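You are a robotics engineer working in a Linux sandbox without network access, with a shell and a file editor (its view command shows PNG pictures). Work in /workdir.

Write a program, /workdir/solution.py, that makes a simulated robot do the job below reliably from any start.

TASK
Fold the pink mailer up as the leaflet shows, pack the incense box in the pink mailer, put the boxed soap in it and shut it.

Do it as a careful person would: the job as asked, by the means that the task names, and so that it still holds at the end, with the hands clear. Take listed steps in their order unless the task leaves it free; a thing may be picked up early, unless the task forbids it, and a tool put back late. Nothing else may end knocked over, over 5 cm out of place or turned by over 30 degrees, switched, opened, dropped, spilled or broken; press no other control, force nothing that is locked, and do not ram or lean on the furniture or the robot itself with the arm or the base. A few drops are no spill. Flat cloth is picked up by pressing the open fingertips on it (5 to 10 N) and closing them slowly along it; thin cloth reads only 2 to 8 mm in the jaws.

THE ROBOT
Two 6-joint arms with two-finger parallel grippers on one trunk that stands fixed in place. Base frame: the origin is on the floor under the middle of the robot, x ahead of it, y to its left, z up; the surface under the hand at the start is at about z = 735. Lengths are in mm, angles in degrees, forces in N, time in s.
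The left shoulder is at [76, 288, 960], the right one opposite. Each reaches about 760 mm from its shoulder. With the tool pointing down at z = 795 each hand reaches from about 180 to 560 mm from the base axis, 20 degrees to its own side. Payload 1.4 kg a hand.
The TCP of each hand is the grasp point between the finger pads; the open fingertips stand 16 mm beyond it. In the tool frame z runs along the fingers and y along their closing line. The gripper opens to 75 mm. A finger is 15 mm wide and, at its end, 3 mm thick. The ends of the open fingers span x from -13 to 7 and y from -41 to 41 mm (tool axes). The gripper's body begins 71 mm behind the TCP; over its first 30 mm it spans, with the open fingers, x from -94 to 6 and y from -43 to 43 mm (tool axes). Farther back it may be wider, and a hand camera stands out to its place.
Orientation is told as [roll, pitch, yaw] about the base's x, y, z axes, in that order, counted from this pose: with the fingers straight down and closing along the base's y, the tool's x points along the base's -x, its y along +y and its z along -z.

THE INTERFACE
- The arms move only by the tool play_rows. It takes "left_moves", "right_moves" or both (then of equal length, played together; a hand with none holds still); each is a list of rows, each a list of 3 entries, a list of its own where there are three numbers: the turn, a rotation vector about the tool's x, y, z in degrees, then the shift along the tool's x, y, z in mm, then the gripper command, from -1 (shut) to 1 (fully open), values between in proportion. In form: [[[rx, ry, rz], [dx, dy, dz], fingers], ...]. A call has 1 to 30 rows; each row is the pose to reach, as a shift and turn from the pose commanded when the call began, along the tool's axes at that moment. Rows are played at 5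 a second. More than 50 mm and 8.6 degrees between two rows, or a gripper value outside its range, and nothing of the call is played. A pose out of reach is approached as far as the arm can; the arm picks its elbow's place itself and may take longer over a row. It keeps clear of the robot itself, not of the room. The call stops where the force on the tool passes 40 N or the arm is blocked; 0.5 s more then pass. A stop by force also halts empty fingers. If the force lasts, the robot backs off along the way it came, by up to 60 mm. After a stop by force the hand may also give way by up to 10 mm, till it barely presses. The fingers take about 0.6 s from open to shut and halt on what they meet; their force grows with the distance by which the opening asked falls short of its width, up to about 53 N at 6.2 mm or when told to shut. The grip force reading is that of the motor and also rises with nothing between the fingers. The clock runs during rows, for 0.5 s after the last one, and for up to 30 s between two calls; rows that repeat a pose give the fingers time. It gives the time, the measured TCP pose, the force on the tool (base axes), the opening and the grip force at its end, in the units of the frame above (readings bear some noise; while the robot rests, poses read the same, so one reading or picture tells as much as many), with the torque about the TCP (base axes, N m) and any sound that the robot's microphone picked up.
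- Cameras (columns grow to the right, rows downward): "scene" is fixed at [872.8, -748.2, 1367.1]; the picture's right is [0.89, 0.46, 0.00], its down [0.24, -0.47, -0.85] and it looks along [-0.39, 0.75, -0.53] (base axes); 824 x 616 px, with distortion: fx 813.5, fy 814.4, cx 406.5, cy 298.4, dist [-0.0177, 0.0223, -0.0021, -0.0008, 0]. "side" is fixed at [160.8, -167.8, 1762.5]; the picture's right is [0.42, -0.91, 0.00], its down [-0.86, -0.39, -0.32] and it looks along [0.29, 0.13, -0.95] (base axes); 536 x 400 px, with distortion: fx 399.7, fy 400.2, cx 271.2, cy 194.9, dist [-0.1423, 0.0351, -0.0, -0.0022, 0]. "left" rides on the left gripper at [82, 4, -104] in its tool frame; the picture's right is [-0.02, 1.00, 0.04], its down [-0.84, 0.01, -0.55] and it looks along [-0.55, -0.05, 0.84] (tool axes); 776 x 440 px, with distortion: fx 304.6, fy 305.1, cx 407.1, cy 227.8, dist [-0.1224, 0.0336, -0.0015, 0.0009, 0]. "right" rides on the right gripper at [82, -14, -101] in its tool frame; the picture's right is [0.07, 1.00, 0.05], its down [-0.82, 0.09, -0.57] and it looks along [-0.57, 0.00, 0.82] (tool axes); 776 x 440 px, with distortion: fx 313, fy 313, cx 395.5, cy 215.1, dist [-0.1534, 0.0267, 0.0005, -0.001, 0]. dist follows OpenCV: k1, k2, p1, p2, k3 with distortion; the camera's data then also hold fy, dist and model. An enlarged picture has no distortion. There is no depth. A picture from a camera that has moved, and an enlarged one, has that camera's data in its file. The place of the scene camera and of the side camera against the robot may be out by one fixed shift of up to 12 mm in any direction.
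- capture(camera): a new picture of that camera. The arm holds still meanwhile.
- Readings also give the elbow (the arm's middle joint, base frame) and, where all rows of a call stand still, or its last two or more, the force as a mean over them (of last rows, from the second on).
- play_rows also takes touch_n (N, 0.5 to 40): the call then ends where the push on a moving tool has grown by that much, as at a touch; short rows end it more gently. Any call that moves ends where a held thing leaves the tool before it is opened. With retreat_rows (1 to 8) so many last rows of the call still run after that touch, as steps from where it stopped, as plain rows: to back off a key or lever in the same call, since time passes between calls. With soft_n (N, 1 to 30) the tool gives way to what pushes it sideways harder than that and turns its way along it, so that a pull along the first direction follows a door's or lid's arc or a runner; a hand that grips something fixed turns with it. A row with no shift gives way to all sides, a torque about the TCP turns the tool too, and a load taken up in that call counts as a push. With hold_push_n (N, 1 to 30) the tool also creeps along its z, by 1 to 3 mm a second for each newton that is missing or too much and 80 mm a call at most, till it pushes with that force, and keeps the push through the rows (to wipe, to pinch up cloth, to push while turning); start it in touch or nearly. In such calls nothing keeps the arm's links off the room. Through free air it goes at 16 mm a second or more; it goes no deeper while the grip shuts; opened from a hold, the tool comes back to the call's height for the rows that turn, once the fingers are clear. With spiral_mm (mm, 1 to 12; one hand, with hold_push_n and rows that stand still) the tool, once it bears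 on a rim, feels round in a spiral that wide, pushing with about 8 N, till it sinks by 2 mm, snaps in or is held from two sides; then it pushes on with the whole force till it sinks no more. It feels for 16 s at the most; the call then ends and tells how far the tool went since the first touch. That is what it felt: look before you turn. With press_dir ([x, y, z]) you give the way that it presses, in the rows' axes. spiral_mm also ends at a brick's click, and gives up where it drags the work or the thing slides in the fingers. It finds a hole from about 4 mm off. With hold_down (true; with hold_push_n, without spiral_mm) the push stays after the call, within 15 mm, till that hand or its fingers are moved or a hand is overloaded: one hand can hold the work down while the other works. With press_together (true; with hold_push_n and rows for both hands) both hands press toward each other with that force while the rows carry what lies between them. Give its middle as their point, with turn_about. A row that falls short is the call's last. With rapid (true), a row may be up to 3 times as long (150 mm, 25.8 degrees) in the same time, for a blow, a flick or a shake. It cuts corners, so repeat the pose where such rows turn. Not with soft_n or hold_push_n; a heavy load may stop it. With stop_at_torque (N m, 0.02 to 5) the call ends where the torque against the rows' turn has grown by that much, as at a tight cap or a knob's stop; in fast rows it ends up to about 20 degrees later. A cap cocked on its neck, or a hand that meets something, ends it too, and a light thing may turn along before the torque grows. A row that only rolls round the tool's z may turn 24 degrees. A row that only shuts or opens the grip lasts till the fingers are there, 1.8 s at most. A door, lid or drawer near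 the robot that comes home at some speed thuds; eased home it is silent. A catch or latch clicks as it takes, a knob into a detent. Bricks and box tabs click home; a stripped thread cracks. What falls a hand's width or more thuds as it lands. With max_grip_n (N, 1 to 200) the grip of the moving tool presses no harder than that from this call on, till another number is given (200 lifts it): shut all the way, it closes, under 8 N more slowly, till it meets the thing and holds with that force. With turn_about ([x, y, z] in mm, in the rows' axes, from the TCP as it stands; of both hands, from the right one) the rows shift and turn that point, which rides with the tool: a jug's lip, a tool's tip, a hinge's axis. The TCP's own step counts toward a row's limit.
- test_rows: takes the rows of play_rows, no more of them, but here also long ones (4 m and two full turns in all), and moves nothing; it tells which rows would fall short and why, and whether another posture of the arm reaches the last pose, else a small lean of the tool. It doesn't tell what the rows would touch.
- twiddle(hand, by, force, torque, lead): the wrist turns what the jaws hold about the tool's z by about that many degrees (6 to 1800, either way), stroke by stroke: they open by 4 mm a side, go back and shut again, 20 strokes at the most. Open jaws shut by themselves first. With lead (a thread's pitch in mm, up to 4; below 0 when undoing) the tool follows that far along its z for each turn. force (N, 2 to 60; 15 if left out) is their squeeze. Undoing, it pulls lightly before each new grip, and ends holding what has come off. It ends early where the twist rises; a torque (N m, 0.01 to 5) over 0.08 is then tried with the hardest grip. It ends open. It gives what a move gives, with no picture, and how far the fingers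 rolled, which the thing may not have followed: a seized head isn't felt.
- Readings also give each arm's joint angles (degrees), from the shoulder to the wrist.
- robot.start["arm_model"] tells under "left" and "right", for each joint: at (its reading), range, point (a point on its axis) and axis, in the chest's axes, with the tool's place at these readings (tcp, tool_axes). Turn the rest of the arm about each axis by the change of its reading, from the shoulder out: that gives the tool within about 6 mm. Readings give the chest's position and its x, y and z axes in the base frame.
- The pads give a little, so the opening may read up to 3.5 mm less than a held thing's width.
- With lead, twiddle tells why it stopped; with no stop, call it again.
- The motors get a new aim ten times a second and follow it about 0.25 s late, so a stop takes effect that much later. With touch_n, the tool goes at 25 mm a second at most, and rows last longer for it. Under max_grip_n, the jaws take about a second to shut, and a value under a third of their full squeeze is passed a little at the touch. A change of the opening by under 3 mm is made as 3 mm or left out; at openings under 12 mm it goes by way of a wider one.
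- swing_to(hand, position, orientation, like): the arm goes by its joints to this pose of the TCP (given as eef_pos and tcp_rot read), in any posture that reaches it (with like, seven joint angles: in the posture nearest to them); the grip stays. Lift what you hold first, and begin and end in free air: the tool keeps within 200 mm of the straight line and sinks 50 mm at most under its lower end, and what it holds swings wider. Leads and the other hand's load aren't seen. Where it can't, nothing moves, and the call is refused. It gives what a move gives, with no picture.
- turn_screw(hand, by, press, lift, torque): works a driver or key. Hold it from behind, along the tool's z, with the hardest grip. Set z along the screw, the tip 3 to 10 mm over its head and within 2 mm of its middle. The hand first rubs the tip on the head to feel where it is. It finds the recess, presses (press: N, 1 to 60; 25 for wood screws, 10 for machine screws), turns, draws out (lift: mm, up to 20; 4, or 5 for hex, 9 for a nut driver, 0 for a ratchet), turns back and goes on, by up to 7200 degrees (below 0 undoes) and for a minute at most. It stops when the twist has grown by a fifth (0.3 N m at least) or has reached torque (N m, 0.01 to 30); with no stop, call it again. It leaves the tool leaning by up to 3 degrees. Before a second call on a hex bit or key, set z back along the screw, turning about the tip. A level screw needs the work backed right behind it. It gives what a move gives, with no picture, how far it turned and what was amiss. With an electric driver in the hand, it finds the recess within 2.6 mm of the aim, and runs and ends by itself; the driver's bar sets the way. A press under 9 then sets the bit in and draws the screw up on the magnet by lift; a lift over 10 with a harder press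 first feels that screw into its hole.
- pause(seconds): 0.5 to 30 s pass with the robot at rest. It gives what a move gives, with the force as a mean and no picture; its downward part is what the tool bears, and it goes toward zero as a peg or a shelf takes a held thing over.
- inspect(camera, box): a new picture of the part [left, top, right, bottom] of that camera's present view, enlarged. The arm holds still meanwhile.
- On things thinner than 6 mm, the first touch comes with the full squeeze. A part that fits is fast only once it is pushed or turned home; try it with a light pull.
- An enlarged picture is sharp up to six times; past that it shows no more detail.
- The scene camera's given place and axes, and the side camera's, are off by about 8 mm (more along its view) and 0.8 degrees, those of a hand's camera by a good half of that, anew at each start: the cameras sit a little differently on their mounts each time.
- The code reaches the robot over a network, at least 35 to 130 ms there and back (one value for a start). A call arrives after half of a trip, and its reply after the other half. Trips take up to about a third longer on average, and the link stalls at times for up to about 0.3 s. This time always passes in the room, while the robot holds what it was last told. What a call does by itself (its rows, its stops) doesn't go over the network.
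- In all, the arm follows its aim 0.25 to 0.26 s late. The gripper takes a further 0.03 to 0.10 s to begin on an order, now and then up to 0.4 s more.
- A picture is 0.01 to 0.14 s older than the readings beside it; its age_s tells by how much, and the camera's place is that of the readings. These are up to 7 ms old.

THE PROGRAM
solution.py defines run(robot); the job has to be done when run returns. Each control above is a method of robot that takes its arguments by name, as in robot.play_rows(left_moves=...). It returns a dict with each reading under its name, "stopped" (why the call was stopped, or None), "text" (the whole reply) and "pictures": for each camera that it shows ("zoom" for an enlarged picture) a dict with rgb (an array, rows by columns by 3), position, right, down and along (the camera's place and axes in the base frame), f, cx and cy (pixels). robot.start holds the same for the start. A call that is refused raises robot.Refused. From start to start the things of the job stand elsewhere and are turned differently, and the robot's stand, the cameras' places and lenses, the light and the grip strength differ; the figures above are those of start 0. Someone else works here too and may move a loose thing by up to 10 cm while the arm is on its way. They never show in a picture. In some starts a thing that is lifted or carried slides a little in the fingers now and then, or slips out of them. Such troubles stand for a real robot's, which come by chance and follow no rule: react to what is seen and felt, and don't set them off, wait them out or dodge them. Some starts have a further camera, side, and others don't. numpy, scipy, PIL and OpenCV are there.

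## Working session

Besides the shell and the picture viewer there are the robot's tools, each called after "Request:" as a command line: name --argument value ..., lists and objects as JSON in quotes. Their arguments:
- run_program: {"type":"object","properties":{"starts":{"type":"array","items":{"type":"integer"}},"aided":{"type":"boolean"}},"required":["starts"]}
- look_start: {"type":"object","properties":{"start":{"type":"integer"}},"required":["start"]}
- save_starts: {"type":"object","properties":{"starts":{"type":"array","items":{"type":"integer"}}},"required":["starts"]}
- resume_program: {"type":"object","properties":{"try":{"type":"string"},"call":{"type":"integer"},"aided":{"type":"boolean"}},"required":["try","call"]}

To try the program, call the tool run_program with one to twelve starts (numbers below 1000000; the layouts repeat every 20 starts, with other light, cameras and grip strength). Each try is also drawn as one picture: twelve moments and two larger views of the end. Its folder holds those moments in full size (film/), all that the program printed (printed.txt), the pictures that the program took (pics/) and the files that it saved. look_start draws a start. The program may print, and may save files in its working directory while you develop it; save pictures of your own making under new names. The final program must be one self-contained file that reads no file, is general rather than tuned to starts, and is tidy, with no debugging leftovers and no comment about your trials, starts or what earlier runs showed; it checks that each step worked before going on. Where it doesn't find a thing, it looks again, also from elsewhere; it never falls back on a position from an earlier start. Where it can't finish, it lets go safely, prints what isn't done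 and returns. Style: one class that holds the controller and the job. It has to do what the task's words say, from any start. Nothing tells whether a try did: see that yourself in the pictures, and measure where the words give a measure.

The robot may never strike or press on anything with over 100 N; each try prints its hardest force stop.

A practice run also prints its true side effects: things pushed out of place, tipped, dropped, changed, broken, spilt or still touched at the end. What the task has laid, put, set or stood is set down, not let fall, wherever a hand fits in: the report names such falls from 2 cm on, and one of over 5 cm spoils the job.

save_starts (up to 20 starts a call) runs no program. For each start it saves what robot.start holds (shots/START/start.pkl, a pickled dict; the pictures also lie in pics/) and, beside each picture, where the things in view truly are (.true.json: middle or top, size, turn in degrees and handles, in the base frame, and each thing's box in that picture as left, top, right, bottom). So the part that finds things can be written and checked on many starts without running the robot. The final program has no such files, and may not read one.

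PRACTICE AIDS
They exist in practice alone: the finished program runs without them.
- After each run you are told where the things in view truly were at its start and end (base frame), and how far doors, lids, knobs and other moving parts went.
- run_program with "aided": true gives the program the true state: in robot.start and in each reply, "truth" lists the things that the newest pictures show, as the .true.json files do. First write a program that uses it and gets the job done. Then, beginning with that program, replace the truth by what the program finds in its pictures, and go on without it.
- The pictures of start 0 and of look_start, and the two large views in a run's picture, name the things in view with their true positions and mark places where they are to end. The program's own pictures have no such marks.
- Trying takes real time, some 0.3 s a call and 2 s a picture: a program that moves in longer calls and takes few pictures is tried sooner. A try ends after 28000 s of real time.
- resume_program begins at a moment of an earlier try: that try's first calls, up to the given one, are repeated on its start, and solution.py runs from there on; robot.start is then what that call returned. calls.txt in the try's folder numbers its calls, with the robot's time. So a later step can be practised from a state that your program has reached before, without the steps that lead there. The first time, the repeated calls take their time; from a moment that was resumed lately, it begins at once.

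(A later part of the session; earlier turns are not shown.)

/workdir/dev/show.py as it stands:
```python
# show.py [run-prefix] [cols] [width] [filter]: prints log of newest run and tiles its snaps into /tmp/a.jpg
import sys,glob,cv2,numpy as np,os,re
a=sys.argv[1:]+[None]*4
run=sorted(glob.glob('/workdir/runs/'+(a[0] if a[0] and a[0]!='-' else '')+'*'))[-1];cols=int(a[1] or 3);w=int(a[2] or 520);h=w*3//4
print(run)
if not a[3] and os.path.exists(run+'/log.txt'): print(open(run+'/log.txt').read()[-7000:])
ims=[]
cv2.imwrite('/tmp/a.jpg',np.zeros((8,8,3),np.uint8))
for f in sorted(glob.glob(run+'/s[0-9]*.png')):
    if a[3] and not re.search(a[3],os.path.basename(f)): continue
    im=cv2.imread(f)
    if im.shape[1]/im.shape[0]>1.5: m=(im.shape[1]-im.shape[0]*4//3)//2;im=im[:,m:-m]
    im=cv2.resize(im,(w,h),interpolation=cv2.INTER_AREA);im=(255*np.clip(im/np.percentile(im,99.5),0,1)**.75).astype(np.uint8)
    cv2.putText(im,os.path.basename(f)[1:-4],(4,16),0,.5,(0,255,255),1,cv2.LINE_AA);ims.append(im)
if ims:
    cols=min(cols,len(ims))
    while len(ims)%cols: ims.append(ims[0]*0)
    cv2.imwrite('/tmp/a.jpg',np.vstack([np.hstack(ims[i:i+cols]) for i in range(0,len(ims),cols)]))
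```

Request:
run_program --starts '[1,8,9,13,18]' --aided true

```text
start 1: the program ran to its end; ended at 563 s after 351 calls; force stops 0; side effects: none; picture: runs/061_start1/film.png
truly, at the start (base frame, mm): pink mailer middle [478.0, -154.0, 730.0], turned 17.0 degrees; incense box middle [417.0, 238.0, 738.0], turned -85.0 degrees; pink mailer inside top [477.0, -150.0, 732.0], turned 17.0 degrees; boxed soap middle [437.0, -365.0, 739.0], turned -70.0 degrees; pink mailer left lid wing middle [325.0, -12.0, 730.0], turned to 0.0 degrees (shut 90.0, open 0.0); pink mailer tuck flap middle [402.0, 100.0, 730.0], turned to -0.0 degrees (shut 90.0, open 0.0); pink mailer lid middle [426.0, 18.0, 730.0], turned to -0.0 degrees (shut 90.0, open 0.0); pink mailer left back ear middle [341.0, -102.0, 730.0], turned to 0.0 degrees (shut 90.0, open 0.0); pink mailer left inner wall middle [292.0, -210.0, 730.0], turned to 0.0 degrees (shut 90.0, open 0.0); pink mailer left wall top middle [325.0, -200.0, 730.0], turned to 0.0 degrees (shut 90.0, open 0.0); pink mailer left outer wall middle [359.0, -190.0, 730.0], turned to -0.0 degrees (shut 90.0, open 0.0); pink mailer left front ear middle [393.0, -273.0, 730.0], turned to -0.0 degrees (shut 90.0, open 0.0); pink mailer back wall middle [452.0, -67.0, 730.0], turned to -0.0 degrees (shut 90.0, open 0.0); pink mailer right lid wing middle [527.0, 49.0, 730.0], turned to 0.0 degrees (shut 90.0, open 0.0); pink mailer front wall middle [504.0, -240.0, 730.0], turned to 0.0 degrees (shut 90.0, open 0.0); pink mailer right back ear middle [564.0, -35.0, 730.0], turned to 0.0 degrees (shut 90.0, open 0.0)
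truly, at the end (base frame, mm): pink mailer middle [343.0, 67.0, 731.0], turned 6.0 degrees; incense box middle [394.0, 426.0, 738.0], turned -60.0 degrees; pink mailer inside top [342.0, 71.0, 732.0], turned 6.0 degrees; boxed soap middle [388.0, -429.0, 739.0], turned 0.0 degrees; pink mailer right front ear middle [468.0, -9.0, 731.0], turned to 0.1 degrees (shut 90.0, open 0.0); pink mailer front wall middle [353.0, -23.0, 731.0], turned to -0.0 degrees (shut 90.0, open 0.0); pink mailer right outer wall middle [467.0, 80.0, 731.0], turned to 0.0 degrees (shut 90.0, open 0.0); pink mailer right wall top middle [502.0, 84.0, 731.0], turned to 0.0 degrees (shut 90.0, open 0.0); pink mailer tuck flap middle [314.0, 330.0, 731.0], turned to 0.0 degrees (shut 90.0, open 0.0); pink mailer left front ear middle [237.0, -35.0, 731.0], turned to 0.1 degrees (shut 90.0, open 0.0); pink mailer right inner wall middle [536.0, 88.0, 731.0], turned to 0.0 degrees (shut 90.0, open 0.0); pink mailer lid middle [323.0, 245.0, 730.0], turned to 0.0 degrees (shut 90.0, open 0.0); pink mailer left lid wing middle [218.0, 234.0, 731.0], turned to 0.1 degrees (shut 90.0, open 0.0); pink mailer right lid wing middle [428.0, 257.0, 731.0], turned to 0.0 degrees (shut 90.0, open 0.0); pink mailer left outer wall middle [219.0, 53.0, 731.0], turned to -0.0 degrees (shut 90.0, open 0.0); pink mailer right back ear middle [449.0, 168.0, 731.0], turned to 0.0 degrees (shut 90.0, open 0.0)
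truly, parts that move: pink mailer left lid wing turns from 90 (shut) to 0 (open) degrees: 0 at the start, 0 to 0.1 on the way, 0.1 at the end; pink mailer tuck flap turns from 90 (shut) to 0 (open) degrees: -0 at the start, -0 to -0 on the way, 0 at the end; pink mailer lid turns from 90 (shut) to 0 (open) degrees: -0 at the start, -0 to -0 on the way, 0 at the end; pink mailer left back ear turns from 90 (shut) to 0 (open) degrees: 0 at the start, 0 to 0.1 on the way, 0.1 at the end; pink mailer left inner wall turns from 90 (shut) to 0 (open) degrees: 0 at the start, 0 to 0 on the way, -0 at the end; pink mailer left wall top turns from 90 (shut) to 0 (open) degrees: 0 at the start, 0 to 0 on the way, 0 at the end; pink mailer left outer wall turns from 90 (shut) to 0 (open) degrees: -0 at the start, -0 to 0.1 on the way, -0 at the end; pink mailer left front ear turns from 90 (shut) to 0 (open) degrees: -0 at the start, -0 to 0.1 on the way, 0.1 at the end

start 8: the program ran to its end; ended at 242 s after 180 calls; force stops 1, the hardest at 195 N; side effects: mailer is still touched; mailer front is still touched; picture: runs/061_start8/film.png
truly, at the start (base frame, mm): pink mailer middle [336.0, 33.0, 741.0], turned -122.0 degrees; incense box middle [346.0, 387.0, 749.0], turned -84.0 degrees; pink mailer inside top [339.0, 31.0, 743.0], turned -122.0 degrees; boxed soap middle [401.0, -228.0, 750.0], turned -91.0 degrees; pink mailer right outer wall middle [271.0, -73.0, 741.0], turned to -0.0 degrees (shut 90.0, open 0.0); pink mailer right wall top middle [252.0, -103.0, 741.0], turned to 0.0 degrees (shut 90.0, open 0.0); pink mailer right front ear middle [199.0, -19.0, 741.0], turned to -0.0 degrees (shut 90.0, open 0.0); pink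 mailer right inner wall middle [234.0, -132.0, 741.0], turned to 0.0 degrees (shut 90.0, open 0.0); pink mailer left inner wall middle [438.0, 199.0, 741.0], turned to 0.0 degrees (shut 90.0, open 0.0); pink mailer right back ear middle [351.0, -112.0, 741.0], turned to 0.0 degrees (shut 90.0, open 0.0); pink mailer left wall top middle [420.0, 169.0, 741.0], turned to 0.0 degrees (shut 90.0, open 0.0); pink mailer left front ear middle [321.0, 179.0, 741.0], turned to -0.0 degrees (shut 90.0, open 0.0); pink mailer front wall middle [259.0, 80.0, 741.0], turned to 0.0 degrees (shut 90.0, open 0.0); pink mailer left outer wall middle [401.0, 140.0, 741.0], turned to -0.0 degrees (shut 90.0, open 0.0); pink mailer back wall middle [413.0, -14.0, 741.0], turned to -0.0 degrees (shut 90.0, open 0.0); pink mailer right lid wing middle [434.0, -151.0, 741.0], turned to 0.0 degrees (shut 90.0, open 0.0)
truly, at the end (base frame, mm): pink mailer middle [354.0, -16.0, 741.0], turned -90.0 degrees; incense box middle [391.0, 428.0, 749.0], turned -60.0 degrees; pink mailer inside top [358.0, -16.0, 743.0], turned -90.0 degrees; boxed soap middle [392.0, -430.0, 750.0], turned -120.0 degrees; pink mailer front wall middle [306.0, -16.0, 771.0], turned to 109.3 degrees (shut 90.0, open 0.0); pink mailer left front ear middle [305.0, 100.0, 770.0], turned to 0.0 degrees (shut 90.0, open 0.0); pink mailer left outer wall middle [354.0, 109.0, 742.0], turned to 0.1 degrees (shut 90.0, open 0.0); pink mailer right front ear middle [306.0, -132.0, 770.0], turned to 0.0 degrees (shut 90.0, open 0.0); pink mailer left wall top middle [354.0, 144.0, 742.0], turned to -0.1 degrees (shut 90.0, open 0.0); pink mailer back wall middle [445.0, -15.0, 741.0], turned to -0.0 degrees (shut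 90.0, open 0.0); pink mailer right outer wall middle [355.0, -141.0, 742.0], turned to 0.1 degrees (shut 90.0, open 0.0); pink mailer left back ear middle [443.0, 101.0, 742.0], turned to 0.6 degrees (shut 90.0, open 0.0); pink mailer left inner wall middle [354.0, 179.0, 742.0], turned to -0.1 degrees (shut 90.0, open 0.0); pink mailer right wall top middle [355.0, -175.0, 742.0], turned to -0.1 degrees (shut 90.0, open 0.0); pink mailer right back ear middle [444.0, -131.0, 742.0], turned to 0.4 degrees (shut 90.0, open 0.0); pink mailer right inner wall middle [355.0, -210.0, 742.0], turned to -0.0 degrees (shut 90.0, open 0.0)
truly, parts that move: pink mailer right outer wall turns from 90 (shut) to 0 (open) degrees: -0 at the start, -0 to 0.5 on the way, 0.1 at the end; pink mailer right wall top turns from 90 (shut) to 0 (open) degrees: 0 at the start, -0.1 to 0 on the way, -0.1 at the end; pink mailer right front ear turns from 90 (shut) to 0 (open) degrees: -0 at the start, -0 to -0 on the way, 0 at the end; pink mailer right inner wall turns from 90 (shut) to 0 (open) degrees: 0 at the start, -0.1 to 0 on the way, -0 at the end; pink mailer left inner wall turns from 90 (shut) to 0 (open) degrees: 0 at the start, -0.1 to 0 on the way, -0.1 at the end; pink mailer right back ear turns from 90 (shut) to 0 (open) degrees: 0 at the start, 0 to 0.4 on the way, 0.4 at the end; pink mailer left wall top turns from 90 (shut) to 0 (open) degrees: 0 at the start, -0.1 to 0 on the way, -0.1 at the end; pink mailer left front ear turns from 90 (shut) to 0 (open) degrees: -0 at the start, -0 to -0 on the way, 0 at the end
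EXC

start 9: the program ran to its end; ended at 147 s after 132 calls; force stops 0; side effects: none; picture: runs/061_start9/film.png
truly, at the start (base frame, mm): pink mailer middle [397.0, 51.0, 743.0], turned -83.0 degrees; incense box middle [455.0, 391.0, 750.0], turned -89.0 degrees; pink mailer inside top [401.0, 52.0, 744.0], turned -83.0 degrees; boxed soap middle [444.0, -208.0, 751.0], turned -87.0 degrees; pink mailer left wall top middle [377.0, 210.0, 743.0], turned to 0.0 degrees (shut 90.0, open 0.0); pink mailer left outer wall middle [382.0, 175.0, 743.0], turned to -0.0 degrees (shut 90.0, open 0.0); pink mailer left inner wall middle [373.0, 244.0, 743.0], turned to 0.0 degrees (shut 90.0, open 0.0); pink mailer left back ear middle [471.0, 178.0, 743.0], turned to 0.0 degrees (shut 90.0, open 0.0); pink mailer left front ear middle [294.0, 155.0, 743.0], turned to -0.0 degrees (shut 90.0, open 0.0); pink mailer right front ear middle [324.0, -75.0, 743.0], turned to -0.0 degrees (shut 90.0, open 0.0); pink mailer front wall middle [308.0, 40.0, 743.0], turned to 0.0 degrees (shut 90.0, open 0.0); pink mailer right outer wall middle [413.0, -73.0, 743.0], turned to -0.0 degrees (shut 90.0, open 0.0); pink mailer back wall middle [487.0, 63.0, 743.0], turned to -0.0 degrees (shut 90.0, open 0.0); pink mailer right wall top middle [418.0, -107.0, 743.0], turned to 0.0 degrees (shut 90.0, open 0.0); pink mailer left lid wing middle [563.0, 179.0, 743.0], turned to 0.0 degrees (shut 90.0, open 0.0); pink mailer right inner wall middle [422.0, -141.0, 743.0], turned to 0.0 degrees (shut 90.0, open 0.0)
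truly, at the end (base frame, mm): pink mailer middle [397.0, 51.0, 743.0], turned -83.0 degrees; incense box middle [455.0, 391.0, 750.0], turned -89.0 degrees; pink mailer inside top [401.0, 52.0, 744.0], turned -83.0 degrees; boxed soap middle [444.0, -208.0, 751.0], turned -87.0 degrees; pink mailer left inner wall middle [373.0, 244.0, 743.0], turned to 0.0 degrees (shut 90.0, open 0.0); pink mailer left wall top middle [377.0, 210.0, 743.0], turned to 0.0 degrees (shut 90.0, open 0.0); pink mailer left back ear middle [471.0, 178.0, 743.0], turned to 0.0 degrees (shut 90.0, open 0.0); pink mailer left outer wall middle [382.0, 175.0, 743.0], turned to -0.0 degrees (shut 90.0, open 0.0); pink mailer left lid wing middle [563.0, 179.0, 743.0], turned to 0.0 degrees (shut 90.0, open 0.0); pink mailer left front ear middle [294.0, 155.0, 743.0], turned to -0.0 degrees (shut 90.0, open 0.0); pink mailer right inner wall middle [422.0, -141.0, 743.0], turned to 0.0 degrees (shut 90.0, open 0.0); pink mailer back wall middle [487.0, 63.0, 743.0], turned to -0.0 degrees (shut 90.0, open 0.0); pink mailer lid middle [575.0, 74.0, 743.0], turned to -0.0 degrees (shut 90.0, open 0.0); pink mailer right wall top middle [418.0, -107.0, 743.0], turned to 0.0 degrees (shut 90.0, open 0.0); pink mailer right front ear middle [324.0, -75.0, 743.0], turned to -0.0 degrees (shut 90.0, open 0.0); pink mailer tuck flap middle [660.0, 85.0, 743.0], turned to -0.0 degrees (shut 90.0, open 0.0)
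truly, parts that move: pink mailer left wall top turns from 90 (shut) to 0 (open) degrees: 0 at the start, 0 to 0 on the way, 0 at the end; pink mailer left outer wall turns from 90 (shut) to 0 (open) degrees: -0 at the start, -0 to -0 on the way, -0 at the end; pink mailer left inner wall turns from 90 (shut) to 0 (open) degrees: 0 at the start, 0 to 0 on the way, 0 at the end; pink mailer left back ear turns from 90 (shut) to 0 (open) degrees: 0 at the start, 0 to 0 on the way, 0 at the end; pink mailer left front ear turns from 90 (shut) to 0 (open) degrees: -0 at the start, -0 to -0 on the way, -0 at the end; pink mailer right front ear turns from 90 (shut) to 0 (open) degrees: -0 at the start, -0 to -0 on the way, -0 at the end; pink mailer front wall turns from 90 (shut) to 0 (open) degrees: 0 at the start, 0 to 0 on the way, 0 at the end; pink mailer right outer wall turns from 90 (shut) to 0 (open) degrees: -0 at the start, -0 to -0 on the way, -0 at the end

start 13: the program ran to its end; ended at 701 s after 452 calls; force stops 0; side effects: mailer is still touched; mailer left front ear is still touched; mailer left back ear is still touched; mailer right inner is still touched; picture: runs/061_start13/film.png
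truly, at the start (base frame, mm): pink mailer middle [342.0, -26.0, 727.0], turned -52.0 degrees; incense box middle [353.0, 299.0, 734.0], turned -86.0 degrees; pink mailer inside top [345.0, -23.0, 728.0], turned -52.0 degrees; boxed soap middle [364.0, -317.0, 735.0], turned -99.0 degrees; pink mailer left back ear middle [340.0, 121.0, 727.0], turned to 0.0 degrees (shut 90.0, open 0.0); pink mailer left outer wall middle [264.0, 73.0, 727.0], turned to -0.0 degrees (shut 90.0, open 0.0); pink mailer left wall top middle [243.0, 100.0, 727.0], turned to 0.0 degrees (shut 90.0, open 0.0); pink mailer left inner wall middle [222.0, 127.0, 727.0], turned to 0.0 degrees (shut 90.0, open 0.0); pink mailer left lid wing middle [418.0, 168.0, 727.0], turned to 0.0 degrees (shut 90.0, open 0.0); pink mailer back wall middle [413.0, 30.0, 727.0], turned to -0.0 degrees (shut 90.0, open 0.0); pink mailer front wall middle [271.0, -82.0, 727.0], turned to 0.0 degrees (shut 90.0, open 0.0); pink mailer right front ear middle [343.0, -172.0, 727.0], turned to -0.0 degrees (shut 90.0, open 0.0); pink mailer left front ear middle [200.0, 10.0, 727.0], turned to -0.0 degrees (shut 90.0, open 0.0); pink mailer right outer wall middle [419.0, -124.0, 727.0], turned to -0.0 degrees (shut 90.0, open 0.0); pink mailer lid middle [483.0, 85.0, 727.0], turned to -0.0 degrees (shut 90.0, open 0.0); pink mailer right wall top middle [440.0, -151.0, 727.0], turned to 0.0 degrees (shut 90.0, open 0.0)
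truly, at the end (base frame, mm): pink mailer middle [433.0, 13.0, 727.0], turned -87.0 degrees; incense box middle [396.0, 425.0, 734.0], turned -60.0 degrees; pink mailer inside top [437.0, 13.0, 729.0], turned -87.0 degrees; boxed soap middle [395.0, -433.0, 735.0], turned -120.0 degrees; pink mailer right inner wall middle [441.0, -119.0, 819.0], turned to 8.6 degrees (shut 90.0, open 0.0); pink mailer left front ear middle [394.0, 100.0, 758.0], turned to 91.5 degrees (shut 90.0, open 0.0); pink mailer left back ear middle [461.0, 104.0, 757.0], turned to 91.9 degrees (shut 90.0, open 0.0); pink mailer left outer wall middle [426.0, 138.0, 727.0], turned to 0.7 degrees (shut 90.0, open 0.0); pink mailer right wall top middle [440.0, -112.0, 785.0], turned to 8.6 degrees (shut 90.0, open 0.0); pink mailer right lid wing middle [492.0, -89.0, 848.0], turned to -1.4 degrees (shut 90.0, open 0.0); pink mailer left wall top middle [424.0, 173.0, 728.0], turned to 0.6 degrees (shut 90.0, open 0.0); pink mailer right outer wall middle [439.0, -96.0, 755.0], turned to 60.9 degrees (shut 90.0, open 0.0); pink mailer right back ear middle [471.0, -76.0, 757.0], turned to 87.6 degrees (shut 90.0, open 0.0); pink mailer right front ear middle [404.0, -79.0, 758.0], turned to 88.6 degrees (shut 90.0, open 0.0); pink mailer front wall middle [373.0, 10.0, 758.0], turned to 87.2 degrees (shut 90.0, open 0.0); pink mailer left inner wall middle [423.0, 207.0, 729.0], turned to 0.0 degrees (shut 90.0, open 0.0)
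truly, parts that move: pink mailer left back ear turns from 90 (shut) to 0 (open) degrees: 0 at the start, -4.5 to 144.4 on the way, 91.9 at the end; pink mailer left outer wall turns from 90 (shut) to 0 (open) degrees: -0 at the start, -0.1 to 5.2 on the way, 0.7 at the end; pink mailer left wall top turns from 90 (shut) to 0 (open) degrees: 0 at the start, 0 to 0.6 on the way, 0.6 at the end; pink mailer left inner wall turns from 90 (shut) to 0 (open) degrees: 0 at the start, 0 to 0.1 on the way, 0 at the end; pink mailer left lid wing turns from 90 (shut) to 0 (open) degrees: 0 at the start, 0 to 1.2 on the way, 1 at the end; pink mailer back wall turns from 90 (shut) to 0 (open) degrees: -0 at the start, -0 to 137.6 on the way, 89.6 at the end; pink mailer front wall turns from 90 (shut) to 0 (open) degrees: 0 at the start, 0 to 135.2 on the way, 87.2 at the end; pink mailer right front ear turns from 90 (shut) to 0 (open) degrees: -0 at the start, -1.7 to 153.1 on the way, 88.6 at the end

start 18: the program ran to its end; ended at 625 s after 399 calls; force stops 0; side effects: mailer left side is still touched; picture: runs/061_start18/film.png
truly, at the start (base frame, mm): pink mailer middle [413.0, 149.0, 738.0], turned -179.0 degrees; incense box middle [391.0, 364.0, 745.0], turned -91.0 degrees; pink mailer inside top [413.0, 145.0, 739.0], turned -179.0 degrees; boxed soap middle [388.0, -256.0, 746.0], turned -45.0 degrees; pink mailer right lid wing middle [310.0, -33.0, 738.0], turned to 0.0 degrees (shut 90.0, open 0.0); pink mailer right back ear middle [298.0, 58.0, 738.0], turned to 0.0 degrees (shut 90.0, open 0.0); pink mailer lid middle [416.0, -31.0, 738.0], turned to -0.0 degrees (shut 90.0, open 0.0); pink mailer tuck flap middle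 [417.0, -116.0, 738.0], turned to -0.0 degrees (shut 90.0, open 0.0); pink mailer back wall middle [414.0, 58.0, 738.0], turned to -0.0 degrees (shut 90.0, open 0.0); pink mailer right wall top middle [253.0, 146.0, 738.0], turned to 0.0 degrees (shut 90.0, open 0.0); pink mailer right outer wall middle [288.0, 147.0, 738.0], turned to -0.0 degrees (shut 90.0, open 0.0); pink mailer right inner wall middle [219.0, 146.0, 738.0], turned to 0.0 degrees (shut 90.0, open 0.0); pink mailer right front ear middle [296.0, 236.0, 738.0], turned to -0.0 degrees (shut 90.0, open 0.0); pink mailer front wall middle [412.0, 239.0, 738.0], turned to 0.0 degrees (shut 90.0, open 0.0); pink mailer left lid wing middle [521.0, -30.0, 738.0], turned to 0.0 degrees (shut 90.0, open 0.0); pink mailer left back ear middle [530.0, 61.0, 738.0], turned to 0.0 degrees (shut 90.0, open 0.0)
truly, at the end (base frame, mm): pink mailer middle [343.0, -10.0, 738.0], turned -175.0 degrees; incense box middle [422.0, 400.0, 745.0], turned 176.0 degrees; pink mailer inside top [343.0, -14.0, 739.0], turned -175.0 degrees; boxed soap middle [362.0, -452.0, 746.0], turned -4.0 degrees; pink mailer left front ear middle [450.0, 90.0, 738.0], turned to 0.1 degrees (shut 90.0, open 0.0); pink mailer left outer wall middle [467.0, 2.0, 738.0], turned to -0.0 degrees (shut 90.0, open 0.0); pink mailer left wall top middle [502.0, 6.0, 738.0], turned to 0.0 degrees (shut 90.0, open 0.0); pink mailer front wall middle [334.0, 80.0, 738.0], turned to 0.0 degrees (shut 90.0, open 0.0); pink mailer left inner wall middle [536.0, 9.0, 738.0], turned to -0.0 degrees (shut 90.0, open 0.0); pink mailer left back ear middle [467.0, -87.0, 738.0], turned to 0.1 degrees (shut 90.0, open 0.0); pink mailer left lid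 wing middle [465.0, -179.0, 738.0], turned to 0.0 degrees (shut 90.0, open 0.0); pink mailer back wall middle [351.0, -100.0, 738.0], turned to -0.0 degrees (shut 90.0, open 0.0); pink mailer lid middle [360.0, -188.0, 738.0], turned to 0.0 degrees (shut 90.0, open 0.0); pink mailer tuck flap middle [368.0, -273.0, 738.0], turned to 0.0 degrees (shut 90.0, open 0.0); pink mailer right front ear middle [219.0, 68.0, 738.0], turned to 0.0 degrees (shut 90.0, open 0.0); pink mailer right outer wall middle [218.0, -22.0, 738.0], turned to 0.0 degrees (shut 90.0, open 0.0)
truly, parts that move: pink mailer right lid wing turns from 90 (shut) to 0 (open) degrees: 0 at the start, 0 to 0.1 on the way, 0 at the end; pink mailer right back ear turns from 90 (shut) to 0 (open) degrees: 0 at the start, 0 to 0.1 on the way, 0 at the end; pink mailer lid turns from 90 (shut) to 0 (open) degrees: -0 at the start, -0 to -0 on the way, 0 at the end; pink mailer tuck flap turns from 90 (shut) to 0 (open) degrees: -0 at the start, -0 to -0 on the way, 0 at the end; pink mailer back wall turns from 90 (shut) to 0 (open) degrees: -0 at the start, -0 to -0 on the way, -0 at the end; pink mailer right wall top turns from 90 (shut) to 0 (open) degrees: 0 at the start, 0 to 0 on the way, -0 at the end; pink mailer right outer wall turns from 90 (shut) to 0 (open) degrees: -0 at the start, -0 to 0.1 on the way, 0 at the end; pink mailer right inner wall turns from 90 (shut) to 0 (open) degrees: 0 at the start, 0 to 0 on the way, -0 at the end
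```

```bash
cd /workdir; for s in 9 8; do echo "## $s"; grep -v "^calibration" runs/061_start$s/log.txt | cut -c1-190; done; echo "## 1"; grep -v "^calibration" runs/061_start1/log.txt | cut -c1-170 | head -32
```

```text
## 9
views [369, 245, 298, 261, 205, 320, 311, 378, 183, 231, 325, 253, 342, 324] {'left': [array([282. , 168.5]), array([465.2, 165.7])], 'right': [array([286.3, 178.2]), array([481.4, 182. ])]}
scene 491 [ -5.3 -39.1  -3.2  -0.7  -0.9  -1.6]
side 543 [ 5.5 -3.3 -4.4 -0.2  0.8 -1.5]
off [-13.2  -8.9]
cal! [397, 51, 743] y-83 t0
== mark cal call 50 t 55.6
item2 left incense box None
item3 right incense box None
item4 scene incense box [ 9.2 -4.1 -1. ]
item5 left incense box None
item6 side incense box [12.2 -1.1 -1. ]
item7 left incense box None
item8 left incense box [10.2 -4.1 -1. ]
item9 left incense box None
item10 right incense box None
item11 scene incense box [10.3 -2.  -3.6]
item12 left incense box None
item13 side incense box [11.2 -0.1 -1. ]
item14 left incense box None
item15 left incense box None
item16 right incense box None
item17 scene incense box [ 9.2 -2.1 -1. ]
item18 left incense box None
item19 side incense box [11.2 -1.1 -1. ]
item20 left incense box None
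item21 left incense box [11.2 -6.1 -1. ]
item22 left incense box None
item23 right incense box None
item24 scene incense box [ 9.2 -2.1 -1. ]
item25 left incense box None
item26 side incense box [11.2 -1.1 -1. ]
item27 left incense box None
FAILED the incense box could not be found and picked up
real time 156 calls 132
## 8
views [359, 205, 317, 269, 208, 363, 379, 382, 275, 312, 286, 266, 354, 344] {'left': [array([302. , 181.3]), array([468.5, 163.8])], 'right': [array([326.1, 178.9]), array([481. , 198.8])]}
scene 468 [  0.7   8.5 -10.3  -0.1   0.1   0.7]
side 526 [15.8 -2.1 -4.4  0.8  0.8 -0.6]
off [-2.8  0.8]
cal! [336, 33, 741] y-122 t0
== mark cal call 50 t 54.6
item2 left incense box [-0.2 -0.4 -0.3]
item3 left incense box [ 0.6 -4.1  0.3]
gripped | L -303.5,-174.4,5.9 e 0.2,-0.4,-1.1 F 1,-0,0 w35.1 g10
aside | L -362.5,-157.7,5.5 e 0.6,-1.3,-0.5 F 0,-0,-0 w35.1 g10
item4 left boxed soap None
item5 right boxed soap [0.8 3.2 1. ]
item6 right boxed soap [-0.2  1.2  1. ]
gripped | L -364.6,-156.3,111.0 e -1.5,0.0,1.0 F -0,1,-0 w75.0 g0 | R 183.4,191.6,9.8 e -4.0,0.4,2.8 F 1,-0,-1 w45.6 g12
aside | R 360.8,289.3,10.2 e -0.3,0.8,4.2 F -0,-1,2 w45.6 g12
aside! | R 361.0,291.3,111.0 e -0.2,2.8,1.0 F 1,0,-0 w74.8 g0
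== mark aside call 88 t 103.7
look8 x 334(+1) y 34(+0) yaw -122(+0)
look9 x 342(+1) y 11(-0) yaw -121(-0)
look10 x 345(+0) y 5(+1) yaw -121(-0)
look11 x 344(-0) y 5(+0) yaw -121(-0) front 0(+0)
squeezed [345, 5, 742] y-121 t0 | R -28.8,-89.1,-2.2 e 1.2,-3.2,-0.5 F 0,-2,24 w67.1 g10
forked [345, 5, 741] y-121 t0 F:28 | R -29.0,-82.7,12.5 e 1.0,-1.1,-2.2 F 1,-4,20 w65.7 g10
let go [345, 5, 742] y-121 t0 F:10 | R -29.6,-90.7,110.0 e 0.4,-2.2,-0.0 F -1,0,-0 w74.5 g0
look12 x 343(+0) y 6(+0) yaw -121(-0) front 11(+0)
squeezed [343, 7, 742] y-121 t0 | R -28.1,-89.0,-1.5 e 1.9,-3.1,0.2 F -1,-2,20 w65.7 g10
forked [347, 5, 741] y-121 t0 F:53 | R -29.3,-76.7,19.6 e 0.7,-0.9,-3.0 F 2,-5,13 w58.5 g7
let go [347, 4, 742] y-121 t0 F:26 | R -30.5,-90.3,108.6 e -0.5,-1.8,-1.4 F 3,-0,-0 w74.5 g0
look13 x 344(-0) y 6(+1) yaw -121(-0) front 26(+0)
pinched [372, -11, 742] y-122 t0 F:39 | R -31.6,-56.9,11.4 e -1.6,0.1,2.4 F -3,-0,0 w39.2 g4
  ! 178 play_rows {'stopped': 'stopped in row 10 (right hand): the force on the tool passed its limit at 195 N (the readings are from after the stop
, 5)
    ~~~~~~~^^^^^^^^^^^^^^^^^^^^^^^^^^^^^^^^^^^^^^^^^^^^^^^^^^^^^^^^^^^^^^^^^^^^^^^^^^^^^^^^^^^^^^^^^^^^^^^^^^^^^^^^^^^^^^^^
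  File "solution.py", line 624, in go
    self.move(speed, grip, **{hand: way})
    ~~~~~~~~~^^^^^^^^^^^^^^^^^^^^^^^^^^^^
  File "solution.py", line 585, in move
    self.play(commands, {"max_grip_n": grip} if grip else {})
    ~~~~~~~~~^^^^^^^^^^^^^^^^^^^^^^^^^^^^^^^^^^^^^^^^^^^^^^^^
  File "solution.py", line 619, in play
    raise Interrupted
<run_path>.Interrupted

real time 318 calls 180
## 1
views [449, 270, 319, 332, 292, 449, 326, 453, 296, 272, 273, 285, 387, 320] {'left': [array([313.4, 184.3]), array([463.3, 167.2])], 'right': [array([311.7, 197.8]), arr
scene 414 [-4.4  7.6 11.   0.4 -0.9  0.1]
side 553 [ 0.4 -0.1  3.2  0.4 -0.2  0.2]
off [-2.3  3.1]
cal! [478, -154, 730] y17 t0
== mark cal call 50 t 57.3
item2 left incense box [-0.2 -4.4 -0.2]
item3 left incense box [-0.8 -1.8  1.3]
gripped | L 55.9,390.9,7.6 e 0.8,-0.4,0.6 F -0,-0,-1 w35.1 g12
aside | L 87.9,577.7,7.2 e 1.3,1.9,1.2 F -1,-0,0 w35.1 g12
item4 left boxed soap None
item5 right boxed soap [ 0.6 -0.9  1. ]
item6 right boxed soap [ 2.2 -3.5 -0. ]
gripped | L 88.1,577.5,110.7 e 1.5,1.7,0.7 F 0,0,0 w75.0 g0 | R -96.9,-196.1,8.5 e 3.0,-2.4,1.5 F -0,-1,1 w45.8 g10
aside | R -162.0,-239.0,8.1 e 0.2,-2.0,2.1 F -0,0,1 w45.8 g11
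aside! | R -160.7,-240.2,111.8 e 1.5,-3.2,1.8 F -1,1,-0 w74.8 g0
== mark aside call 87 t 108.5
look8 x 476(+0) y -151(+0) yaw 17(+0)
look9 x 278(-78) y 33(+43) yaw 11(+0)
look10 x 278(-77) y 40(+44) yaw 10(-1)
look11 x 273(-82) y 40(+44) yaw 10(-1) front 0(+0)
squeezed [357, -7, 731] y11 t0 | L 31.6,-95.0,-1.2 e 1.6,-9.1,0.5 F -1,-0,23 w55.7 g0
forked [357, -4, 730] y11 t0 | L 29.7,-79.4,6.5 e -0.3,-3.0,-5.8 F -1,-7,16 w41.7 g0
let go [354, 3, 731] y10 t0 | L 29.9,-88.5,111.1 e -0.1,0.0,1.1 F -2,2,0 w74.7 g0
look12 x 275(-77) y 50(+44) yaw 8(-2) front 2(+2)
squeezed | L 30.6,-95.7,-1.1 e 0.6,-9.8,0.6 F -1,-0,24 w54.8 g0
forked [354, 6, 730] y10 t0 | L 28.2,-80.1,6.6 e -1.8,-4.0,-5.5 F 1,-7,18 w41.8 g0
let go [350, 15, 731] y9 t0 | L 28.5,-89.4,110.8 e -1.5,-0.9,0.8 F -2,2,-1 w74.9 g0
look13 x 272(-76) y 64(+46) yaw 10(+1) front -0(-0)
squeezed [351, 16, 731] y9 t0 | L 31.8,-95.5,-1.5 e 1.8,-9.6,0.3 F -1,-1,22 w55.5 g0
forked [351, 19, 730] y9 t0 | L 30.2,-80.1,7.0 e 0.2,-3.7,-5.2 F 0,-7,16 w42.6 g0
let go [348, 25, 731] y8 t0 | L 30.4,-87.9,111.8 e 0.4,0.6,1.8 F -3,3,-1 w74.6 g0
```

```bash
cd /workdir; echo "## 13"; grep -v "^calibration" runs/061_start13/log.txt | cut -c1-170 | tail -n +16; echo "## 18"; grep "^look\|^item\|^off\|  !" runs/061_start18/log.txt | cut -c1-170 | head -12; grep calibration runs/061_start9/log.txt; python3 dev/show.py 061_start13 4 400 . >/dev/null
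```

```text
## 13
item8 right boxed soap [0.9 4.2 0.6]
gripped | R 328.4,-130.4,6.0 e 0.1,-1.1,-1.0 F 1,-0,1 w45.8 g8
aside | R 351.3,-207.8,6.1 e 0.5,-2.3,0.1 F -1,0,0 w45.8 g8
aside! | R 352.4,-206.8,110.0 e 1.6,-1.3,-0.0 F -1,0,-1 w74.9 g0
== mark aside call 103 t 121.8
look10 x 335(+1) y -23(-1) yaw -52(+0)
look11 x 339(+2) y -7(-1) yaw -52(+0)
look12 x 341(+1) y 2(-0) yaw -52(+0)
look13 x 341(+1) y 2(-1) yaw -52(+0) front -0(-0)
squeezed [347, -2, 727] y-52 t0 | L 29.6,-88.5,-3.4 e -0.4,-2.7,-1.6 F -1,-3,21 w68.2 g14
forked [348, -1, 727] y-52 t0 F:5 | L 30.0,-78.2,9.3 e 0.0,4.0,-5.6 F -1,-4,19 w55.0 g0
let go | L 29.8,-91.0,111.0 e -0.2,-2.5,1.0 F -4,-0,-1 w74.9 g0
look14 x 342(+2) y 2(-1) yaw -52(+0) front 5(-1)
squeezed | L 31.5,-86.0,-2.3 e 1.5,-0.1,-0.5 F -0,-3,18 w70.4 g5
forked [353, 2, 727] y-52 t0 F:12 | L 32.2,-72.4,17.8 e 2.2,5.1,-6.3 F -4,-4,13 w55.7 g0
let go [352, 4, 727] y-52 t0 | L 32.5,-88.5,112.0 e 2.5,0.0,2.0 F 2,-0,-0 w74.6 g0
look15 x 346(+2) y 7(-1) yaw -52(+0) front 11(-1)
squeezed [352, 3, 727] y-52 t0 | L 28.8,-87.3,-2.4 e -1.2,-1.4,-0.7 F 0,-3,17 w66.2 g6
forked [357, 7, 727] y-51 t0 F:51 | L 30.8,-73.8,20.2 e 0.8,2.2,-2.5 F 1,-4,12 w56.6 g5
let go F:25 | L 29.1,-87.2,110.4 e -0.9,1.3,0.4 F -2,1,0 w74.6 g0
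look16 x 351(+2) y 10(-1) yaw -51(-0) front 24(-1)
pinched [362, 11, 732] y-51 t4 F:84 B:4 | L 28.0,-53.8,11.4 e -2.0,3.2,2.4 F -3,-0,1 w2.2 g56
creased [377, 45, 732] y-76 t5 F:117 Lfe:-1 Lbe:1 Lo:2 | L -2.2,-28.8,14.9 e -32.2,24.5,10.9 F 4,8,18 w12.2 g25
look17 x 345(+1) y 0(-2) yaw -90(+0) front 78(+2)
front! [352, -2, 727] y-90 t0 F:76 Lfe:-1 Lbe:1 Rfe:-1 | L -158.3,-22.3,167.9 e 1.8,-3.2,-2.1 F 1,1,1 w0.0 g43 | R 159.8,-20.5,170.9 e -0.1,-0.3,0.9 F -0,0,0 w0.0 g39
== mark front call 212 t 292.1
look19 x 344(+0) y 0(-2) yaw -90(+0) floor 0(+0) back 0(+0)
squeezed [353, -2, 727] y-90 t0 B:0 Lo:0? Lw:1 | R 100.8,83.8,-4.7 e -3.2,0.9,-2.9 F -0,2,23 w65.3 g12
forked [351, -2, 727] y-90 t0 B:5 lid:-2 | R 101.7,73.9,7.9 e -2.3,-3.9,-6.4 F 0,4,18 w53.1 g0
let go [348, -3, 731] y-91 t4 | R 103.1,85.3,110.1 e -0.9,-0.2,0.1 F 2,-3,-1 w74.9 g0
look20 x 340(+0) y 0(-0) yaw -90(+0) floor 4(+0) back 0(-1)
squeezed [349, -3, 727] y-90 t0 | R 102.0,85.9,-2.8 e -2.0,3.0,-1.0 F 1,3,16 w65.3 g10
forked [342, -2, 727] y-91 t0 lid:-1 | R 103.5,68.1,15.2 e -0.5,-4.5,-7.2 F 0,4,12 w50.6 g0
let go [340, -3, 732] y-92 t5 | R 105.8,85.3,107.7 e 1.8,-0.2,-2.3 F 1,-3,-0 w74.6 g0
look21 x 332(+0) y -0(-1) yaw -92(+0) floor 5(-0) back 0(-0)
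squeezed [341, -3, 727] y-91 t0 B:6 | R 102.2,85.9,-2.2 e -1.8,3.0,-0.5 F -0,3,19 w64.6 g9
forked [336, -2, 727] y-92 t0 B:5 | R 103.6,68.5,16.0 e -0.4,-3.9,-6.2 F -1,3,12 w52.2 g0
let go [334, -2, 732] y-93 t4 | R 104.9,84.9,109.1 e 0.9,-0.6,-0.9 F 2,-2,-1 w74.9 g0
look22 x 326(+0) y 2(-0) yaw -93(-0) floor 4(+0) back 0(-1)
squeezed [335, -3, 727] y-93 t0 | R 100.9,86.3,-2.2 e -3.1,3.4,-0.4 F 1,2,18 w64.6 g10
  ! 266 play_rows {'stopped': 'stopped in row 17 (right hand): the held thing left the tool; the commanded pose is now the measured one'}
forked [324, -2, 727] y-92 t0 F:75 B:10 | R 99.7,67.4,15.8 e -4.3,-5.0,-6.4 F 0,3,14 w49.9 g0
let go [324, -2, 737] y-93 t9 | R 104.9,85.3,109.4 e 0.9,-0.2,-0.6 F 0,-1,-1 w74.9 g0
look23 x 316(-0) y 1(-1) yaw -93(+0) floor 9(-0) back 0(-1)
squeezed [325, -2, 727] y-93 t0 B:6 | R 101.8,87.2,-2.0 e -2.2,4.3,-0.3 F 1,1,16 w63.7 g5
forked [316, -1, 727] y-92 t0 B:49 Rbe:3 | R 101.9,71.4,17.8 e -2.1,-0.7,-4.1 F -1,5,12 w55.7 g11
let go [314, -2, 727] y-93 t0 B:18 Rbe:1 | R 104.5,85.8,110.7 e 0.5,0.3,0.7 F 0,-2,-1 w74.9 g0
look24 x 307(+1) y 0(-1) yaw -93(+0) floor -1(-1) back 18(+0)
held | L -41.9,-13.1,-0.2 e -1.9,-8.1,-0.2 F -2,-0,23 w0.0 g44 | R 241.8,-20.6,126.0 e -0.0,2.2,1.0 F 0,1,1 w0.0 g43
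a23 B:27 lid:1 | R 65.0,239.4,73.5 e 3.2,-2.6,-4.4 F 0,2,-1 w0.0 g43
a35 [315, -1, 727] y-93 t0 B:40 lid:5 | R 62.9,211.3,117.2 e 4.1,-4.0,-6.1 F 1,2,-0 w0.0 g44
a46 [316, -1, 727] y-92 t0 B:49 lid:8 | L -42.3,-11.8,0.2 e -2.3,-6.8,0.2 F -1,-1,23 w0.0 g42 | R 61.9,184.8,144.6 e 5.0,-2.0,-7.9 F 1,2,0 w0.0 g43
a57 [317, 0, 727] y-91 t0 B:60 | R 61.6,152.3,166.8 e 6.6,-0.7,-8.5 F 2,2,-1 w0.0 g43
a68 B:72 lid:9 | R 56.5,115.6,186.7 e 3.4,0.2,-3.8 F 2,1,-1 w0.0 g43
a80 B:83 tuck:1 | R 52.8,75.7,195.8 e 1.6,0.3,-2.0 F -0,1,-1 w0.0 g43
a51 [317, 0, 731] y-91 t2 B:57 lid:2 Lo:2 | L -151.4,-19.5,-1.6 e -1.4,-4.5,-1.6 F -1,-0,26 w0.0 g43 | R 55.3,172.8,160.7 e -0.8,-2.7,-0.7 F -1,4,-1 w0.0 g43
a70 B:76 lid:5 Lbe:-0 | R 53.1,109.1,189.7 e 0.2,-1.9,-2.1 F 0,-2,-0 w0.0 g42
a88 [317, -1, 727] y-91 t0 B:94 lid:7 Lo:-0 | R 51.4,43.1,196.7 e 1.6,-1.5,-1.1 F -0,-1,-0 w0.0 g43
a107 B:112 | R 47.8,-18.2,182.7 e 0.6,-0.5,0.0 F 0,1,-0 w0.0 g43
a125 B:130 | R 46.0,-72.9,148.2 e 1.4,-1.1,-0.2 F -1,2,0 w0.0 g43
a144 B:138 lid:20 Lbe:-4 | R 41.9,-107.0,99.8 e -0.7,4.9,1.0 F -1,0,0 w0.0 g43
look25 x 310(+1) y 1(-2) yaw -91(-0) back 80(+2) lid 5(-3)
back! F:75? B:78? lid:8? tuck:1 Lfe:-1 Lbe:-1 Lw:1 Rfe:-1 Rbe:-1 | L -159.0,13.3,168.6 e 2.6,-3.2,-1.4 F -1,2,1 w0.0 g43 | R 158.4,15.2,172.7 e -0.1,2.1,2.7 F -0,-1,-1 w0
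== mark back call 327 t 491.7
pinched [319, 1, 727] y-92 t0 F:90 B:76 | L -236.0,-44.0,123.5 e 2.3,-3.1,-1.5 F 0,1,0 w0.0 g43 | R 29.3,-57.2,9.4 e -0.7,-0.2,0.4 F 0,-1,1 w2.6 g24
look27 x 419(+0) y 4(+0) yaw -90(+0) back 69(+0)
over [423, -2, 727] y-90 t0 B:65 lid:6 Lbe:144 | L -56.1,42.2,35.2 e 0.7,2.0,1.2 F -1,-2,0 w0.0 g43 | R 34.3,-62.6,8.6 e 0.3,-1.2,0.6 F -0,-0,-0 w2.6 g23
look29 x 415(+0) y 3(+0) yaw -90(-0) back 64(-1) left back ear 84(+1)
over [424, -2, 727] y-91 t0 Lfe:156 Lbe:83 | L -56.3,-36.8,26.6 e 0.4,-3.9,-1.9 F -1,1,-0 w0.0 g43
look31 x 416(-0) y 2(+0) yaw -90(+1) front 93(+3) left front ear 94(+3)
look32 x 416(-0) y 1(-0) yaw -90(+1) front 79(+3) back 65(+0)
== mark left call 384 t 583.1
pushed F:76 B:86 Lfe:91 Rw:1 | L -95.3,1.1,4.0 e -3.8,-7.9,-2.0 F -1,-2,8 w21.8 g0 | R 115.9,67.0,122.3 e -0.1,-0.6,-0.4 F -1,-1,-0 w0.0 g43
clamped [423, -2, 727] y-91 t0 B:90 Lbe:90 | L -91.2,4.0,3.1 e -1.2,-5.0,-2.9 F -0,-1,9 w2.9 g8
pinched [424, -2, 727] y-90 t0 F:88 | R 30.6,-59.0,8.9 e 0.6,-2.0,-0.1 F 1,-0,-0 w2.6 g24
look34 x 417(+1) y -0(-2) yaw -90(-0) front 91(+4) back 90(+1)
== mark square call 411 t 628.5
over [424, -2, 727] y-91 t0 Rbe:151 Rw:-2 | R 56.3,35.1,28.4 e -0.5,2.3,0.0 F 1,-2,-0 w0.0 g43
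look36 x 416(+0) y -0(-2) yaw -91(+0) back 90(+1) right back ear 89(+2)
over Rfe:153 Rbe:88 | R 56.3,-36.8,26.5 e -0.5,-4.4,-1.5 F 0,1,-1 w0.0 g43
look38 x 417(+1) y -0(-2) yaw -91(+0) front 83(-5) right front ear 88(-0)
ears! F:88 B:90 lid:7 tuck:1? Lfe:90 Lbe:90 Lw:1 Rfe:89 Rbe:88 Rw:-1 | R 160.5,-46.5,169.3 e 0.5,-0.9,-0.7 F 1,-0,-0 w0.0 g43
== mark ears call 438 t 678.8
tilted [425, -1, 736] y-90 t5 Lo:5 | L -93.2,5.4,6.0 e -2.1,-3.6,-3.3 F 0,-1,1 w2.6 g26 | R 244.7,-20.7,6.7 e -0.2,-0.7,0.1 F -1,0,1 w0.0 g43
down [424, 0, 727] y-91 t0 Lo:1 Ro:6 Rt:3 Ri:2 | L -93.4,3.2,3.5 e -3.5,-5.8,-3.4 F -1,-1,10 w2.6 g27 | R 210.6,-20.8,0.8 e -0.8,-0.8,-0.4 F 1,1,-0 w0.0 g43
(18, 9, 8) Ro:19 Rt:9 Ri:8 | R 198.8,-19.1,46.1 e -1.2,0.9,0.1 F 2,1,-2 w0.0 g43
(40, 6, 6) Ro:38 | R 174.2,-14.8,80.2 e -1.2,-2.9,-1.6 F 2,1,-1 w0.0 g43
(65, 6, 6) Ro:62 Rt:7 Ri:6 | R 136.4,6.8,104.7 e 2.6,-1.8,-4.3 F 2,-0,1 w0.0 g43
(89, 7, 7) [433, 13, 727] y-87 t0 Lfe:92 Lbe:92 Ro:61 Rt:9 Ri:9 | L -104.0,5.3,3.5 e -14.2,-3.7,-3.4 F -5,-2,10 w3.2 g29 | R 118.8,31.0,98.6 e 33.9,6.0,-17.3 F 9,-2,2 w0.
fail! F:87 B:90? lid:7? tuck:1? Lfe:92 Lbe:92 Lw:1? Rfe:89 Rbe:88 Ro:61 Rt:9 Ri:9 Rw:-1
FAILED right outer wall
real time 1133 calls 452
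## 18
off [-16.   24.2]
item2 left incense box [-14.8  -2.5   4.5]
item3 left incense box [-13.4  -0.2   4.2]
item4 left boxed soap None
item5 right boxed soap [26.5  3.4  4.1]
item6 right boxed soap [28.4 -0.1  4.1]
look8 x 398(+1) y 174(+0) yaw -176(+3)
look9 x 360(+21) y -41(-65) yaw -170(+5)
look10 x 357(+20) y -36(-59) yaw -170(+5)
look11 x 353(+21) y -40(-59) yaw -170(+5) front -4(-4)
look12 x 351(+21) y -43(-60) yaw -170(+5) front -2(-2)
look13 x 349(+21) y -45(-60) yaw -170(+5) front -4(-4)
calibration 2.01 [-0.04, -0.87, -5.81, 383.79, 42.13, -84.54, 1.91, -0.46, 0.66, -0.18, -0.02, -2.08, 0.1, 0.06, 0.02, 0.2, 0.42, 0.3, 1.24, 4.31, 0.57, -0.27, -0.26, -0.31, -1.85, 0.63, 0.32, 4.4, -0.36, -1.63, 0.1, 0.03, 0.04, 0.32, 0.28, 0.3, -3.08, 2.5, -0.23, 0.3, -0.69, 0.19]
```

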